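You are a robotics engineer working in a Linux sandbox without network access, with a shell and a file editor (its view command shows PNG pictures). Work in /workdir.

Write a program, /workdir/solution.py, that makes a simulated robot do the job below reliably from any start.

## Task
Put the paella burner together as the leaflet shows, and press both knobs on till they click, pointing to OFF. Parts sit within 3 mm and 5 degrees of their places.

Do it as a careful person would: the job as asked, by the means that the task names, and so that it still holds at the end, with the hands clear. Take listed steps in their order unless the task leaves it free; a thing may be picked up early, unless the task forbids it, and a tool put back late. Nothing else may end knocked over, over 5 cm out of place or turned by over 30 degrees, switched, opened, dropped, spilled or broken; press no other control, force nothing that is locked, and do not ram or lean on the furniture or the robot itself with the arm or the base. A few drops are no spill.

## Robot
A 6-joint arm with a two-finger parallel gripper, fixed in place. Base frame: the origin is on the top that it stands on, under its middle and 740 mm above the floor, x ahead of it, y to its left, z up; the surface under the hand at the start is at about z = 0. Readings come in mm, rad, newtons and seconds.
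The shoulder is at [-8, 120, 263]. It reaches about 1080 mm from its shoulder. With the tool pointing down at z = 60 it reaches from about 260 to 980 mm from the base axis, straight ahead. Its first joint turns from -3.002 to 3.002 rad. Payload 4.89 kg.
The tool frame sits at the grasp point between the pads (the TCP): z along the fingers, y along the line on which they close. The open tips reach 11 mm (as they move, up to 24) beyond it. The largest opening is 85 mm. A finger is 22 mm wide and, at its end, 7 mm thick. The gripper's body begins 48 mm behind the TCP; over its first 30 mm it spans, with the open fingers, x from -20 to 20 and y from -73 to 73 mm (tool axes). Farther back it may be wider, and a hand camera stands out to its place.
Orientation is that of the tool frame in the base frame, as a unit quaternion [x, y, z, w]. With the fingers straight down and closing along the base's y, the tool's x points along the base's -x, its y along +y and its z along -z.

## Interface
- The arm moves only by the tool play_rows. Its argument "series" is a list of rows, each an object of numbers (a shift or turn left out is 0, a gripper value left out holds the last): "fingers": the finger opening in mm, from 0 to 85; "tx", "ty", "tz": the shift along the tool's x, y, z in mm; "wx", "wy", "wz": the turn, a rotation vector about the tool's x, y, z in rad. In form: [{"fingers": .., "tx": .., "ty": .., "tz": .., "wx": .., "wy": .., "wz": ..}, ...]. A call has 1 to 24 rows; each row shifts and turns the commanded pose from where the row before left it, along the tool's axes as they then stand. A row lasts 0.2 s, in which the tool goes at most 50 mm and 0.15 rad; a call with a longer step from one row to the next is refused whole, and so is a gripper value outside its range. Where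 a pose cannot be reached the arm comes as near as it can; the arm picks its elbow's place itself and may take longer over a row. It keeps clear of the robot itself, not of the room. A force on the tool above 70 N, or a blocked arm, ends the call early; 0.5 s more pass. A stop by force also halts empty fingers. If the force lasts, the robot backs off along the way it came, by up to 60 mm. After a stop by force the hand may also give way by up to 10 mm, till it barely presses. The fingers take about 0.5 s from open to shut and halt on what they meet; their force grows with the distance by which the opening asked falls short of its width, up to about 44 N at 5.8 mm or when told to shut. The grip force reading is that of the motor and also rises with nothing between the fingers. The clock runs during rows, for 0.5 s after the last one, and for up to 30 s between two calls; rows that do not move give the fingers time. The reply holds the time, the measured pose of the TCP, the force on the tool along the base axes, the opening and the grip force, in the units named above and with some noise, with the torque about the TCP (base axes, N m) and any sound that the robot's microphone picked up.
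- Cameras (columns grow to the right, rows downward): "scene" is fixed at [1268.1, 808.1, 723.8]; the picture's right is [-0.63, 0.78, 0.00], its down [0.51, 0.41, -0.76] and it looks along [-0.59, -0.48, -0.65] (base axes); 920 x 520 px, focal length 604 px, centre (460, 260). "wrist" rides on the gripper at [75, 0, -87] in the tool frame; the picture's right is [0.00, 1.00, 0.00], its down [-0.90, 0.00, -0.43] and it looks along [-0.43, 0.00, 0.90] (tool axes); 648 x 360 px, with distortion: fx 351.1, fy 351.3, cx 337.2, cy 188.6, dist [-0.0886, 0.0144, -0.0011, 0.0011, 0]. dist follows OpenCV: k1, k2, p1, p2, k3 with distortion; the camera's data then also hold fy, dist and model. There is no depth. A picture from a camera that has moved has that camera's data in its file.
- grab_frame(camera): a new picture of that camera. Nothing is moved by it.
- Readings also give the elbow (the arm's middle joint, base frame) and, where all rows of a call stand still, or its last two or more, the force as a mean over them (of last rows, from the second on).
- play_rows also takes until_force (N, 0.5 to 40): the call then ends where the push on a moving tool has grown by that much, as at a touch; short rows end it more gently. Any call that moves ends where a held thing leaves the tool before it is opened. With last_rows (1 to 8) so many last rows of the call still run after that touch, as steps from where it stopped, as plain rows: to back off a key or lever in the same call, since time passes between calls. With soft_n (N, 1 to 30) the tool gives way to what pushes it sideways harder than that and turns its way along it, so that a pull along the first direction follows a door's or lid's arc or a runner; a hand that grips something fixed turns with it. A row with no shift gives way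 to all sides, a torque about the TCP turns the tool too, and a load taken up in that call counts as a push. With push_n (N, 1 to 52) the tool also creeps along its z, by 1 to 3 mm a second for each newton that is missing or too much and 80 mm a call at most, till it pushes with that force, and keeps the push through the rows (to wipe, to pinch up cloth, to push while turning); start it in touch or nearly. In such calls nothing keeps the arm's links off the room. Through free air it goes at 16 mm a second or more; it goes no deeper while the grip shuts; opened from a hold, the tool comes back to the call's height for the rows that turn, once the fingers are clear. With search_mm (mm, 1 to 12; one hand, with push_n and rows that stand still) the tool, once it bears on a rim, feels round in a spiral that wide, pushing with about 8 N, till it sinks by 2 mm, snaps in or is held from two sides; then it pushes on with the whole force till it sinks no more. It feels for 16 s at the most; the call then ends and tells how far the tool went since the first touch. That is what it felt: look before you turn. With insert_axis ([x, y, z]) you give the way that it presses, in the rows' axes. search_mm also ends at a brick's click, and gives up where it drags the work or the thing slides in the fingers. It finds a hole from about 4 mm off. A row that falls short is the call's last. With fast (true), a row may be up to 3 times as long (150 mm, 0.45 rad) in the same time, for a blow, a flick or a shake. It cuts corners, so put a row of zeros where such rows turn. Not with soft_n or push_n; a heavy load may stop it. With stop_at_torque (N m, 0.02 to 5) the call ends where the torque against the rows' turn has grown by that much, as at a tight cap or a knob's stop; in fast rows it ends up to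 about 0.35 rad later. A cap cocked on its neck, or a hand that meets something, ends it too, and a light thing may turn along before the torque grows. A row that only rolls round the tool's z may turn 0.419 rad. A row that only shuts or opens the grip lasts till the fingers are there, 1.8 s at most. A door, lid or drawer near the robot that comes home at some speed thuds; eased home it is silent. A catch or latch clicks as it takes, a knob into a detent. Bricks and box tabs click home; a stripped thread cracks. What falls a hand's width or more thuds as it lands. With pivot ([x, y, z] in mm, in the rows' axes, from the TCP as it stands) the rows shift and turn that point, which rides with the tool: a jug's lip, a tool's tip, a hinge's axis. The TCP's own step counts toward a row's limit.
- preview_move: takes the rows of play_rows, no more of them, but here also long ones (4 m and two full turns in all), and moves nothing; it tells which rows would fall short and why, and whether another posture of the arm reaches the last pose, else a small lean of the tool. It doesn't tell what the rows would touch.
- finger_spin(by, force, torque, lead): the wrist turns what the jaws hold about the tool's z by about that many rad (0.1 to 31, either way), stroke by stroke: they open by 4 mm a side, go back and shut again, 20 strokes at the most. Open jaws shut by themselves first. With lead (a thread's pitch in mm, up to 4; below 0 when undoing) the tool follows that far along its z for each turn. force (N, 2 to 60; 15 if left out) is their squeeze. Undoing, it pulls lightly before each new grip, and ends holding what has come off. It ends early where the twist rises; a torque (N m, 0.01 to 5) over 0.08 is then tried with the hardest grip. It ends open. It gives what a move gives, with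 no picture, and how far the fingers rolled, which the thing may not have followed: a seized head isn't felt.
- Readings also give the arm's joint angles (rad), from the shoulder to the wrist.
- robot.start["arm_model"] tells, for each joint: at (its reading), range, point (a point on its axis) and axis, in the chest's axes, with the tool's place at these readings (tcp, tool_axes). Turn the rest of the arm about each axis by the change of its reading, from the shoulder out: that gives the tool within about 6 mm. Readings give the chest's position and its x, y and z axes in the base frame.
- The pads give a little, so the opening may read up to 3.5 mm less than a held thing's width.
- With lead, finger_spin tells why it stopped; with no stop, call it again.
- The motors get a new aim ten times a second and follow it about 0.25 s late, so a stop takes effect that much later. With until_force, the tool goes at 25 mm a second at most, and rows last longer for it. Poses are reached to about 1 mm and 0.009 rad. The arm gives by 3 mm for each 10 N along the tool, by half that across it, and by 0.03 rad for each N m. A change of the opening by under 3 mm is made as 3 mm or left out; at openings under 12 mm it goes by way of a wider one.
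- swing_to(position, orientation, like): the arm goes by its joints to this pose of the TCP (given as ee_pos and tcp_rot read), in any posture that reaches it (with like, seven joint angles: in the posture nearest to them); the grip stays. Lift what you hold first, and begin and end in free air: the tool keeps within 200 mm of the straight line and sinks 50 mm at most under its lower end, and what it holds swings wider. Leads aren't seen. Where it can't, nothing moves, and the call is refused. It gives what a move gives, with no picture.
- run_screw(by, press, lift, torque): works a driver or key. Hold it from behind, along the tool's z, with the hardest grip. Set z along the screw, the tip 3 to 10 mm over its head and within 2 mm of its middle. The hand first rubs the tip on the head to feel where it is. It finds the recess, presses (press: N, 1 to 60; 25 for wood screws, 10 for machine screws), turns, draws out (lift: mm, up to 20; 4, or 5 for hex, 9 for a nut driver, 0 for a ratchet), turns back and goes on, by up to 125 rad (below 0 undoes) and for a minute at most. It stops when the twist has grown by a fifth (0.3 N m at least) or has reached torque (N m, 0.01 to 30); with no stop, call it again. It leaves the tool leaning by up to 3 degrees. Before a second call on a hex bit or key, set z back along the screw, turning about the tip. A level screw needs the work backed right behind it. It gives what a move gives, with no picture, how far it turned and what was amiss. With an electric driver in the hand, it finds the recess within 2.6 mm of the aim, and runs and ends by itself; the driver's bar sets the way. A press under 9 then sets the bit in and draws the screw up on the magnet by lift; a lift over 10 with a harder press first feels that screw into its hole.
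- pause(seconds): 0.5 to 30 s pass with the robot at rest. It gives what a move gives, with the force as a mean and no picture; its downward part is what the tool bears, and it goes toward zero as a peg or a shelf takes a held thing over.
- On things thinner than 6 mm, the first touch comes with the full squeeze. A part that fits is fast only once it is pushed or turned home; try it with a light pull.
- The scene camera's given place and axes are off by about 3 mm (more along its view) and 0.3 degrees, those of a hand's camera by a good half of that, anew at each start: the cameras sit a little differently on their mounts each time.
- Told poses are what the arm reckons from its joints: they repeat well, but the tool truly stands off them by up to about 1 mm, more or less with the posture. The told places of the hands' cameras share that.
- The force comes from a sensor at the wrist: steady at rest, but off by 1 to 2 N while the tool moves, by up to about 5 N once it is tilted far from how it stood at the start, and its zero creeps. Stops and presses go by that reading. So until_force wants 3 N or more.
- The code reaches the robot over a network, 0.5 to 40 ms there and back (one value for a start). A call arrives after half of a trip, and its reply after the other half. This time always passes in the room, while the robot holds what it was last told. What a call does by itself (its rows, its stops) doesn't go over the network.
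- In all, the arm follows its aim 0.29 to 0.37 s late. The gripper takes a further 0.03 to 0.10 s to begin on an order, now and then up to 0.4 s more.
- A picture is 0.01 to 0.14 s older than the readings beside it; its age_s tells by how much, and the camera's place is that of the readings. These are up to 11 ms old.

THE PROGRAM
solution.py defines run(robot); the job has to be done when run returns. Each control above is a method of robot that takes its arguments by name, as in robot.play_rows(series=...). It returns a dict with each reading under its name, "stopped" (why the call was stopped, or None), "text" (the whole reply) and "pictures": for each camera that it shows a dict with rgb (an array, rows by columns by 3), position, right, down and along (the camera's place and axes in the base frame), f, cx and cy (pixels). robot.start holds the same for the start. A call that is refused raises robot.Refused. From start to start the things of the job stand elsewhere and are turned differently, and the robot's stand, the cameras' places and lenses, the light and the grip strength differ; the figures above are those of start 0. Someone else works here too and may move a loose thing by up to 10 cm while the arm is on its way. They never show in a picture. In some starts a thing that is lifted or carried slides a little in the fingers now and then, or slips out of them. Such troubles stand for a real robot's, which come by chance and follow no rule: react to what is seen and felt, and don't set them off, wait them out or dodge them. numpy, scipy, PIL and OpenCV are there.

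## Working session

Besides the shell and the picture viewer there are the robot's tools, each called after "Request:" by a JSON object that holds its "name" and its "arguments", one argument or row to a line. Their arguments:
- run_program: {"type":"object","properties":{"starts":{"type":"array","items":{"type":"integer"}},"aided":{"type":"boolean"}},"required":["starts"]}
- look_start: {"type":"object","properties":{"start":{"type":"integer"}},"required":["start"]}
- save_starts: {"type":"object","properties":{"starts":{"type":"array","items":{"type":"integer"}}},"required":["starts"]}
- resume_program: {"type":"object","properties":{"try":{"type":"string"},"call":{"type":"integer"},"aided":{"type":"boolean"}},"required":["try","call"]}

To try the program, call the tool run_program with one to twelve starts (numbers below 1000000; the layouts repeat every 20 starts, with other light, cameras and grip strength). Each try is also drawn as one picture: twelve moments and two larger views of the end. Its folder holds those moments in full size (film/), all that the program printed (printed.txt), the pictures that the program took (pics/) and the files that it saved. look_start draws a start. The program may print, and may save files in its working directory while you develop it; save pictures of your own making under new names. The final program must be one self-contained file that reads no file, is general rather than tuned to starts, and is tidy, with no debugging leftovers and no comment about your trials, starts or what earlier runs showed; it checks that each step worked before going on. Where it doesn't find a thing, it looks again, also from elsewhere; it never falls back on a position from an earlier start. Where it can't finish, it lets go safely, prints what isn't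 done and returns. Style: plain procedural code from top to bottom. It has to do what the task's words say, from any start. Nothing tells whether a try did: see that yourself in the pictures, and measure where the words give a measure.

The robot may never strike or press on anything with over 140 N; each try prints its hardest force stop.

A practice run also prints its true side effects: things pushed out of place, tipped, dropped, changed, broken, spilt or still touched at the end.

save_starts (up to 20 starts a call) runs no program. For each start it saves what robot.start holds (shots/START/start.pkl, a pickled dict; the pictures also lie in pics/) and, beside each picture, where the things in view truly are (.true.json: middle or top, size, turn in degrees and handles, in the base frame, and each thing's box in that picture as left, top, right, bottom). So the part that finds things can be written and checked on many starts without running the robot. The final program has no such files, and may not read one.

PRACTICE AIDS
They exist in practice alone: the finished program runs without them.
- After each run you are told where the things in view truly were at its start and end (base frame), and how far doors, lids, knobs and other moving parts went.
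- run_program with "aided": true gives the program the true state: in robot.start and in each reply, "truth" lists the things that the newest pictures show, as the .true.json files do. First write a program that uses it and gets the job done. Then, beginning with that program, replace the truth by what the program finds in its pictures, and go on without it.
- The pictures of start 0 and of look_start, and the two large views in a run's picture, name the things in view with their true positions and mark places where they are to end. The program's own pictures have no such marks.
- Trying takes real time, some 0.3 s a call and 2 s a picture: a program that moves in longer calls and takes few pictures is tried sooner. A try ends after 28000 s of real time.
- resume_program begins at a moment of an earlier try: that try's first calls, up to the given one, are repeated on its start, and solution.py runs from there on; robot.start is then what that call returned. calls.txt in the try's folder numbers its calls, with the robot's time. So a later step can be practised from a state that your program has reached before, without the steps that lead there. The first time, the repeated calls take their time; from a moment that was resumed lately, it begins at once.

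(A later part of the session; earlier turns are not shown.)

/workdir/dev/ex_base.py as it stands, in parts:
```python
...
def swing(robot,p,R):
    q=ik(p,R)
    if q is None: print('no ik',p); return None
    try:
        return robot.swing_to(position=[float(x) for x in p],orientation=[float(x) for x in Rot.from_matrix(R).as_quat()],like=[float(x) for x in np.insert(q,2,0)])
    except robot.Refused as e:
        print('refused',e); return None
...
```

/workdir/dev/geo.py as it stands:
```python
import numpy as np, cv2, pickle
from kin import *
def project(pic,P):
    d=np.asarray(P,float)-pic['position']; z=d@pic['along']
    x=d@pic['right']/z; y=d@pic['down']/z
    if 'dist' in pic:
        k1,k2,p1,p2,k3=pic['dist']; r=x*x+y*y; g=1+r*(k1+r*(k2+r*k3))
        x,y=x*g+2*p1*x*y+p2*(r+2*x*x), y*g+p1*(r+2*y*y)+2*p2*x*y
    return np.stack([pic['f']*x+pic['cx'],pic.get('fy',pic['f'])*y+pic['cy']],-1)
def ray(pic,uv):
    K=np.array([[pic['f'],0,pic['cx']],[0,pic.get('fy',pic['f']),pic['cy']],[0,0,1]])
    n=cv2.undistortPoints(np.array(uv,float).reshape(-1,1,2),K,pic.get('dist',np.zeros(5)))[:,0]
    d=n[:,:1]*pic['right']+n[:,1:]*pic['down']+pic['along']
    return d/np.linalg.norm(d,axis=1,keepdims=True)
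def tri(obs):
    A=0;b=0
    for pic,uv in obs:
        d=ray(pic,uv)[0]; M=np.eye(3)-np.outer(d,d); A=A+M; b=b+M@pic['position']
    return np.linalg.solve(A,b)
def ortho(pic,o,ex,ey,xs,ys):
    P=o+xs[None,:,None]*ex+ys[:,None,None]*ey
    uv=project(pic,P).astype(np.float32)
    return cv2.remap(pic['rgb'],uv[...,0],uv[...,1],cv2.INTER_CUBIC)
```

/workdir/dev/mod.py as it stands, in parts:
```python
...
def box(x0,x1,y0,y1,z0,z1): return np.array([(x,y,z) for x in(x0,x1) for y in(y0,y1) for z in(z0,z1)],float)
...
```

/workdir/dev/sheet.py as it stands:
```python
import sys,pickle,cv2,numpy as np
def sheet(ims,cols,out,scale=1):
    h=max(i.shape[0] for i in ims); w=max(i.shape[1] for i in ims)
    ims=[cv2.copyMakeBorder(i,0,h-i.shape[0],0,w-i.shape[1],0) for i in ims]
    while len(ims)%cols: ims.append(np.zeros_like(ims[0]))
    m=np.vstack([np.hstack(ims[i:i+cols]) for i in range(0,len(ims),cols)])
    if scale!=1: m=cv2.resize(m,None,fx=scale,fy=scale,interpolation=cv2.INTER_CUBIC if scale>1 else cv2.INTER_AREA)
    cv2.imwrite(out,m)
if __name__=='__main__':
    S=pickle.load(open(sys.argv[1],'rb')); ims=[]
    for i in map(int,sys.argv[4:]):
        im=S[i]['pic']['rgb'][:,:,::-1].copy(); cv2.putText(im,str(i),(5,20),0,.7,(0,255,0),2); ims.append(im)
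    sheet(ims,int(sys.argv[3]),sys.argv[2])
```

View /tmp/a.png

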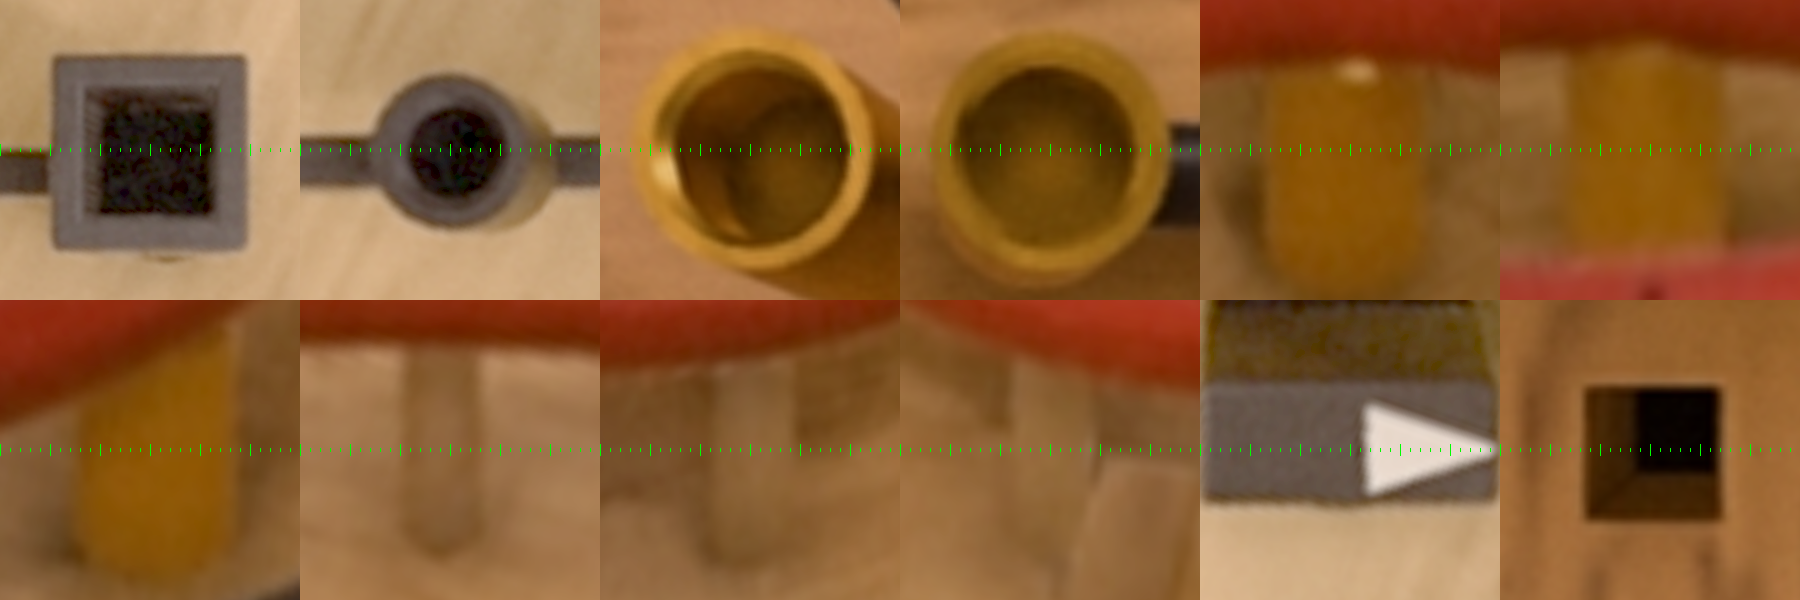

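```bash
cd /workdir
cat > dev/ex2.py <<'EOF'
def run(robot):
    sc=robot.start['pictures']['scene']; out=[]
    a=sc['along']; h=np.r_[a[:2],0]; h/=np.linalg.norm(h); print(a,sc['position'])
    c=sc['position']+a*400+sc['down']*90
    t=sc['down']
    for name,y in (('front',sc['right']),('side',a),('back',-sc['right']),('side2',-a)):
        R=Rot.from_matrix(np.c_[np.cross(y,t),y,t]).as_matrix()
        r=swing(robot,c,R)
        if r is None: continue
        for w in ((85,60,40,28,16,0) if name in('front','back') else (85,16)):
            robot.play_rows(series=[{'fingers':w}]); r=robot.pause(seconds=.6)
            out.append(dict(name=name,w=w,r=r,scene=robot.grab_frame(camera='scene')['pictures']['scene'],pic=robot.grab_frame(camera='wrist')['pictures']['wrist']))
            print(name,w,r['ee_pos'],r['grip_width'],r['finger_force'],r['mean force'],r['torque'])
    r=swing(robot,np.array([450,250,300.]),np.diag([-1.,1,-1]))
    for w in (85,60,40,28,22,16,12,0):
        robot.play_rows(series=[{'fingers':w}]); r=robot.pause(seconds=.6)
        out.append(dict(name='down',w=w,r=r,pic=robot.grab_frame(camera='wrist')['pictures']['wrist']))
    pickle.dump(out,open('hand.pkl','wb'))
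EOF
cat dev/kin.py dev/ex_base.py dev/ex2.py > solution.py
```

```text
(no output)
```

Request:
{"name": "run_program", "arguments": {
  "starts": [18],
  "aided": true
}}

```text
start 18: the program ran to its end; ended at 71 s after 93 calls; force stops 0; side effects: none; picture: runs/005_start18/film.png
truly, at the start (base frame, mm): burner frame middle [518.0, 189.0, 43.0], turned 180.0 degrees; small burner ring middle [207.0, 118.0, 20.0], turned -160.0 degrees; large burner ring middle [896.0, 255.0, 20.0], turned -173.0 degrees; pan support middle [236.0, 392.0, 35.0], turned 180.0 degrees; pan support middle [236.0, 347.0, 35.0], turned 180.0 degrees; pan support middle [98.0, 288.0, 6.0], turned 66.0 degrees; gas knob middle [492.0, 404.0, 12.0], turned -43.0 degrees; gas knob middle [409.0, 411.0, 12.0], turned 17.0 degrees; leaflet middle [467.0, -91.0, 133.0], turned 179.0 degrees
truly, at the end (base frame, mm): burner frame middle [518.0, 189.0, 43.0], turned 180.0 degrees; small burner ring middle [207.0, 118.0, 20.0], turned -160.0 degrees; large burner ring middle [896.0, 255.0, 20.0], turned -173.0 degrees; pan support middle [236.0, 392.0, 35.0], turned 180.0 degrees; pan support middle [236.0, 347.0, 35.0], turned 180.0 degrees; pan support middle [98.0, 288.0, 6.0], turned 66.0 degrees; gas knob middle [492.0, 404.0, 12.0], turned -43.0 degrees; gas knob middle [409.0, 411.0, 12.0], turned 17.0 degrees; support holder middle [227.0, 347.0, 27.0], turned 180.0 degrees; leaflet middle [467.0, -91.0, 133.0], turned 179.0 degrees
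[ 0.4846 -0.3406 -0.8057] [ -4.6 669.3 947. ]
front 85 [129.2, 574.6, 571.5] 85.1 0.1 [1.39, 0.5, -2.86] [0.19, 0.38, 0.11]
front 60 [129.8, 575.6, 571.4] 60.1 0.0 [0.97, 0.42, -2.97] [0.22, 0.36, 0.07]
front 40 [129.8, 575.6, 571.4] 40.0 0.0 [0.96, 0.44, -2.98] [0.19, 0.35, 0.08]
front 28 [129.8, 575.6, 571.3] 27.9 0.1 [0.94, 0.41, -3.01] [0.22, 0.39, 0.07]
front 16 [129.8, 575.6, 571.3] 16.1 0.1 [0.93, 0.41, -3.03] [0.2, 0.36, 0.08]
front 0 [129.8, 575.6, 571.3] 0.0 31.0 [0.93, 0.45, -3.0] [0.24, 0.34, 0.04]
side 85 [130.2, 574.8, 571.4] 85.1 0.0 [1.31, 0.26, -2.86] [0.22, 0.36, 0.09]
side 16 [130.2, 574.8, 571.3] 16.1 0.1 [1.31, 0.27, -2.85] [0.21, 0.37, 0.1]
back 85 [130.0, 574.7, 571.1] 85.1 0.0 [1.32, 0.28, -2.71] [0.2, 0.35, 0.11]
back 60 [130.0, 574.7, 571.0] 60.5 0.1 [1.34, 0.25, -2.7] [0.2, 0.34, 0.09]
back 40 [130.0, 574.6, 571.0] 40.5 0.0 [1.35, 0.24, -2.67] [0.2, 0.36, 0.11]
back 28 [130.0, 574.7, 570.8] 28.4 0.0 [1.36, 0.27, -2.68] [0.2, 0.35, 0.1]
back 16 [130.0, 574.7, 570.8] 16.5 0.0 [1.37, 0.26, -2.64] [0.2, 0.37, 0.12]
back 0 [130.0, 574.6, 571.9] 0.0 30.0 [1.21, 0.06, -2.67] [0.21, 0.34, 0.08]
side2 85 [129.7, 574.5, 571.2] 85.1 0.1 [1.08, 0.43, -2.58] [0.16, 0.29, 0.11]
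side2 16 [129.7, 574.5, 571.1] 16.1 0.2 [1.1, 0.42, -2.61] [0.19, 0.32, 0.1]
```

```bash
cd /workdir/dev; cp ../runs/005_start18/hand.pkl .; cat > t.py <<'EOF'
from mod import *
from sheet import sheet
H=pickle.load(open('hand.pkl','rb')); ims=[]
for h in H:
    if (h['name'],h['w']) in (('back',85),('back',40),('back',16),('side',16),('side2',85)):
        R=Rot.from_quat(h['r']['tcp_rot']).as_matrix(); o=np.array(h['r']['ee_pos'])
        ex=R[:,0] if 'side' in h['name'] else R[:,1]
        xs=np.arange(-110,110,.6); zs=np.arange(-280,40,.6)
        im=ortho(h['scene'],o,ex,R[:,2],xs,zs)[:,:,::-1]; im=(255*(im/255.)**.5).astype(np.uint8); ov=im.copy()
        for x in range(-100,101,20): cv2.line(ov,(int((x+110)/.6),0),(int((x+110)/.6),999),(0,255,0) if x else (0,0,255))
        for z in range(-280,41,20): cv2.line(ov,(0,int((z+280)/.6)),(999,int((z+280)/.6)),(0,255,0) if z else (0,0,255))
        ims.append(cv2.addWeighted(im,.75,ov,.25,0))
sheet(ims,5,'/tmp/a.png')
ims=[]
for h in H:
    if h['name']=='down' and h['w'] in (85,40,16):
        im=(255*(h['pic']['rgb'][:,:,::-1]/255.)**.6).astype(np.uint8).copy()
        R=Rot.from_quat(h['r']['tcp_rot']).as_matrix(); o=np.array(h['r']['ee_pos']); w=h['w']
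        zt=11+.93*(np.sqrt(57.15**2-(w/2-4.9)**2)-43.04)
        for s in(-1,1):
            P=box(-11,11,s*w/2,s*(w/2+7),zt-37.5,zt)
            for u in project(h['pic'],o+P@R.T): cv2.circle(im,tuple(np.round(u).astype(int)),2,(0,255,0),-1)
        ims.append(im[150:])
sheet(ims,3,'/tmp/b.png')
EOF
python3 t.py
```

```text
(no output)
```

View /tmp/a.png

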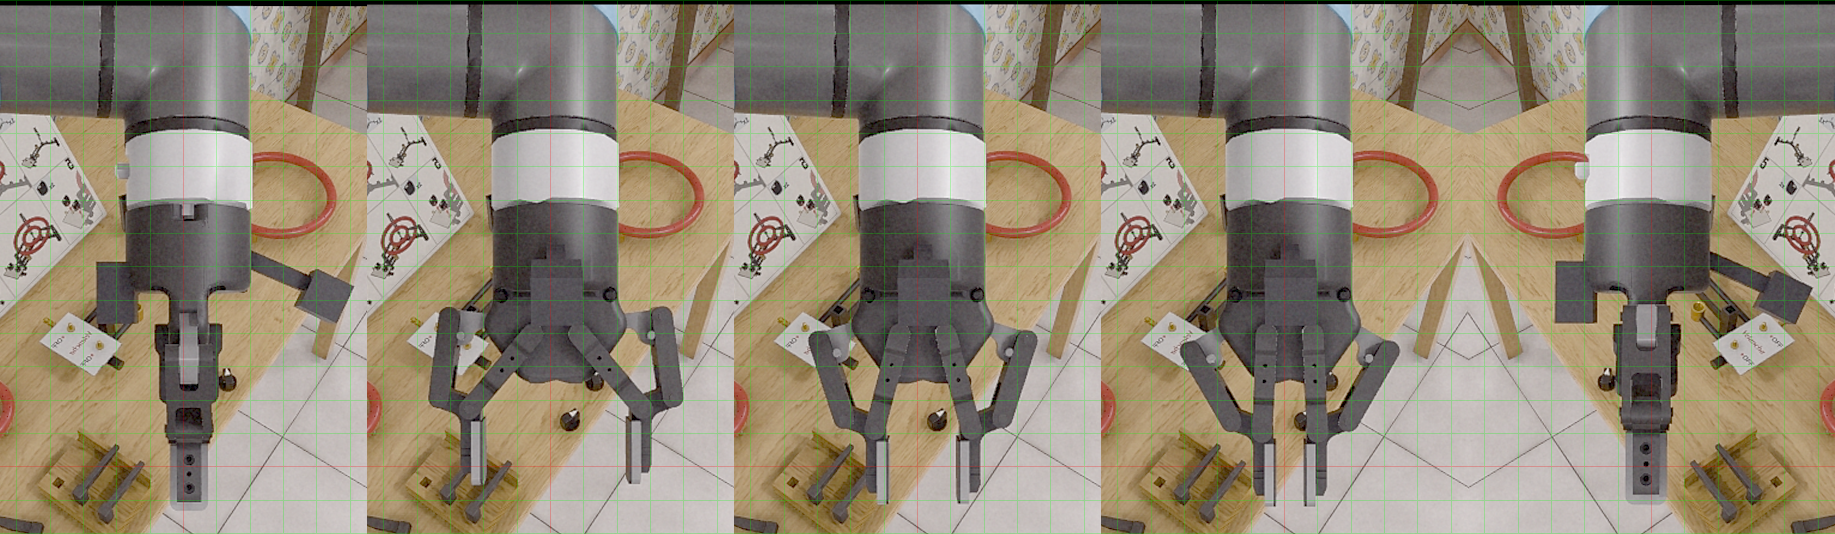

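View /tmp/b.png

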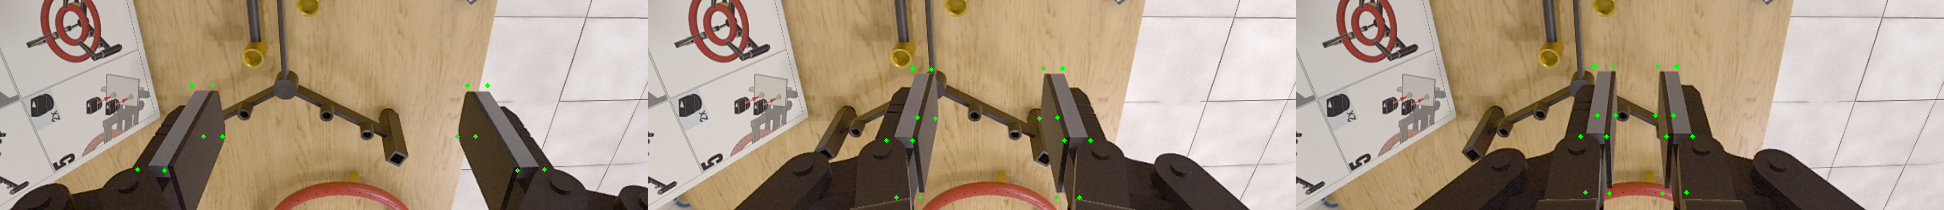

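```bash
cd /workdir/dev; cat > t.py <<'EOF'
from mod import *
from sheet import sheet
SC=[pickle.load(open(f'../shots/{i}/start.pkl','rb'))['pictures']['scene'] for i in range(20)]
def at(i,uv,z):
    d=ray(SC[i],uv); o=SC[i]['position']; return (o+d*((z-o[2])/d[:,2:])).round(0)[:,:2].tolist()
print(0,at(0,[(426,62),(541,91),(592,61)],100)); print(2,at(2,[(633,319),(751,452)],100)); print(3,at(3,[(405,45),(425,97),(537,72)],100)); print(12,at(12,[(657,342),(765,455)],100));print(6,at(6,[(405,148),(449,82),(375,68)],100))
print('pole',at(2,[(860,350)],105),at(12,[(868,352)],105),at(13,[(875,430)],105),at(3,[(418,47)],105))
ims=[]
xs=np.arange(-400,1300,3.); ys=np.arange(-500,600,3.)
for i in (0,3,7,12,15,16):
    if i in (7,15,16): ex,ey=np.array([0,-1.,0]),np.array([-1.,0,0])
    else: ex,ey=np.array([1.,0,0]),np.array([0,-1.,0])
    y2=ys if i==3 else ys-100
    im=ortho(SC[i],np.zeros(3),ex,ey,xs,y2)[:,:,::-1].copy()
    for x in range(-400,1300,100): cv2.line(im,(int((x+400)/3),0),(int((x+400)/3),999),(0,255,0) if x else (0,0,255))
    for y in range(-600,600,100): cv2.line(im,(0,int((y-y2[0])/3)),(999,int((y-y2[0])/3)),(0,255,0) if y else (0,0,255))
    ims.append(im)
sheet(ims,3,'/tmp/a.png')
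S=[s['pic'] for s in pickle.load(open('shots4.pkl','rb'))]
def tri2(*a): return tri([(SC[4] if a[i]<0 else S[a[i]],a[i+1]) for i in range(0,len(a),2)]).round(0)
print('leaflet',tri2(-1,(282,262),20,(540,12)),tri2(-1,(187,124),20,(580,318)),tri2(-1,(417,149),20,(135,16)))
EOF
python3 t.py
```

```text
0 [[144.0, -210.0], [102.0, 114.0], [-131.0, 120.0]]
2 [[157.0, 130.0], [-112.0, 145.0]]
3 [[-113.0, -212.0], [146.0, -212.0], [132.0, 140.0]]
12 [[145.0, 138.0], [-116.0, 146.0]]
6 [[151.0, -214.0], [148.0, 133.0], [-119.0, 118.0]]
pole [[-85.0, -160.0]] [[-90.0, -164.0]] [[-90.0, -184.0]] [[-84.0, -176.0]]
leaflet [730.  35.  12.] [ 740. -108.  273.] [320.   9.  21.]
```

View /tmp/a.png

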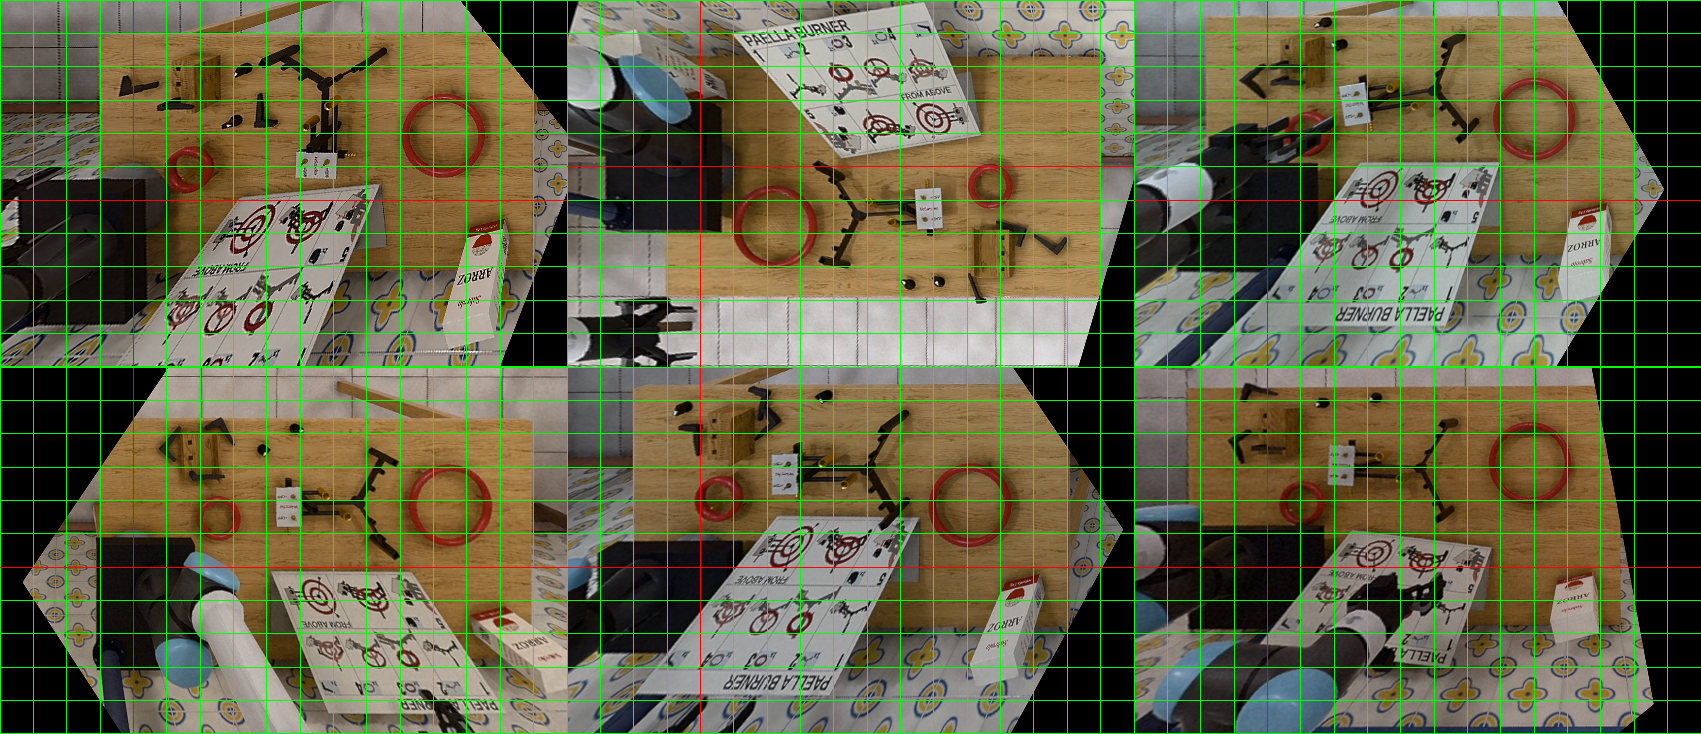

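```bash
cd /workdir
cd dev; cat > t.py <<'EOF'
from mod import *
from sheet import sheet
ims=[]
for i in range(20):
    s=pickle.load(open(f'../shots/{i}/start.pkl','rb'))
    out=[]
    for c in('scene','wrist'):
        im=s['pictures'][c]['rgb'].astype(np.float32); L=np.log(im+8)
        a=L[...,0]-L[...,1]; b=L[...,0]-L[...,2]
        m=(b>.5)&(a>.1)&(a<.5)&(im[...,0]>60)
        if m.sum()>2000: out.append((np.median(im[m],0).astype(int).tolist(),np.percentile(a[m],[5,50,95]).round(2).tolist(),np.percentile(b[m],[5,50,95]).round(2).tolist()))
        m=(a>.75)&(im[...,0]>60)
        if m.sum()>200: out.append(('red',np.median(a[m]).round(2).item()))
    print(i,*out)
    ims.append(s['pictures']['wrist']['rgb'][:,:,::-1])
sheet(ims,5,'/tmp/a.png',.55)
EOF
python3 t.py
```

```text
0 ([139, 104, 57], [0.22, 0.28, 0.36], [0.65, 0.81, 1.17]) ('red', 1.2100000381469727) ([145, 106, 62], [0.25, 0.29, 0.35], [0.59, 0.79, 1.01]) ('red', 1.2200000286102295)
1 ([129, 100, 52], [0.18, 0.23, 0.37], [0.64, 0.82, 1.4]) ('red', 1.0700000524520874) ([129, 94, 46], [0.26, 0.29, 0.35], [0.81, 0.93, 1.25]) ('red', 1.1399999856948853)
2 ([136, 98, 49], [0.24, 0.31, 0.41], [0.65, 0.89, 1.29]) ('red', 1.1100000143051147) ([134, 107, 62], [0.18, 0.21, 0.27], [0.54, 0.7, 0.96]) ('red', 1.0399999618530273)
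3 ([154, 122, 73], [0.18, 0.22, 0.3], [0.6, 0.69, 1.03]) ('red', 1.0399999618530273) ([131, 106, 66], [0.18, 0.2, 0.27], [0.55, 0.63, 0.85]) ('red', 1.1299999952316284)
4 ([178, 124, 70], [0.3, 0.34, 0.42], [0.73, 0.87, 1.19]) ('red', 1.190000057220459) ([185, 125, 72], [0.29, 0.36, 0.42], [0.58, 0.87, 1.13]) ('red', 1.1299999952316284)
5 ([138, 101, 54], [0.25, 0.3, 0.37], [0.71, 0.85, 1.2]) ('red', 1.2000000476837158) ([147, 108, 61], [0.26, 0.29, 0.35], [0.71, 0.81, 1.04]) ('red', 1.25)
6 ([133, 98, 48], [0.21, 0.29, 0.39], [0.7, 0.89, 1.23]) ('red', 1.1100000143051147) ([160, 122, 69], [0.22, 0.25, 0.34], [0.55, 0.76, 1.23])
7 ([137, 114, 71], [0.15, 0.17, 0.24], [0.52, 0.6, 0.89]) ('red', 1.0499999523162842) ([168, 130, 82], [0.22, 0.24, 0.36], [0.54, 0.67, 1.33]) ('red', 1.0800000429153442)
8 ([170, 129, 73], [0.23, 0.27, 0.37], [0.58, 0.74, 1.08]) ('red', 1.1100000143051147) ([172, 127, 77], [0.24, 0.28, 0.34], [0.56, 0.74, 0.92]) ('red', 1.0499999523162842)
9 ([130, 95, 48], [0.22, 0.29, 0.38], [0.71, 0.89, 1.25]) ('red', 1.1799999475479126) ([152, 101, 49], [0.33, 0.38, 0.45], [0.87, 1.03, 1.43]) ('red', 1.25)
10 ([126, 99, 56], [0.18, 0.23, 0.3], [0.59, 0.72, 1.06]) ('red', 1.1200000047683716) ([131, 106, 60], [0.17, 0.2, 0.26], [0.56, 0.71, 0.97]) ('red', 1.0700000524520874)
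11 ([104, 79, 40], [0.21, 0.26, 0.32], [0.69, 0.84, 1.15]) ('red', 1.1699999570846558) ([146, 106, 58], [0.26, 0.3, 0.38], [0.7, 0.84, 1.23]) ('red', 1.149999976158142)
12 ([141, 104, 54], [0.22, 0.29, 0.37], [0.68, 0.87, 1.23]) ('red', 1.1100000143051147) ([159, 124, 75], [0.19, 0.24, 0.29], [0.54, 0.69, 1.12]) ('red', 0.9900000095367432)
13 ([116, 82, 35], [0.22, 0.32, 0.4], [0.69, 1.04, 1.47]) ('red', 1.1399999856948853) ([110, 77, 36], [0.27, 0.33, 0.39], [0.64, 0.98, 1.2]) ('red', 1.1699999570846558)
14 ([139, 104, 56], [0.22, 0.27, 0.35], [0.69, 0.83, 1.2]) ('red', 1.2000000476837158) ([142, 105, 57], [0.25, 0.28, 0.34], [0.7, 0.82, 1.07]) ('red', 1.1799999475479126)
15 ([128, 100, 60], [0.18, 0.22, 0.3], [0.56, 0.69, 1.01]) ('red', 1.1699999570846558) ([154, 120, 77], [0.2, 0.23, 0.33], [0.52, 0.65, 0.99]) ('red', 1.0700000524520874)
16 ([123, 88, 45], [0.25, 0.31, 0.38], [0.75, 0.9, 1.22]) ('red', 1.1799999475479126) ([140, 108, 66], [0.2, 0.24, 0.31], [0.53, 0.69, 0.95]) ('red', 1.0299999713897705)
17 ([150, 106, 52], [0.24, 0.32, 0.42], [0.61, 0.92, 1.38]) ('red', 1.1200000047683716) ([132, 98, 50], [0.25, 0.28, 0.33], [0.68, 0.87, 1.1]) ('red', 1.0800000429153442)
18 ([113, 82, 43], [0.24, 0.3, 0.38], [0.69, 0.86, 1.21]) ('red', 1.190000057220459) ([143, 107, 63], [0.22, 0.27, 0.34], [0.53, 0.76, 1.06]) ('red', 1.1799999475479126)
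19 ([121, 88, 40], [0.2, 0.29, 0.37], [0.67, 0.97, 1.32]) ('red', 1.1200000047683716) ([152, 114, 62], [0.22, 0.27, 0.33], [0.57, 0.82, 1.13]) ('red', 1.0800000429153442)
```

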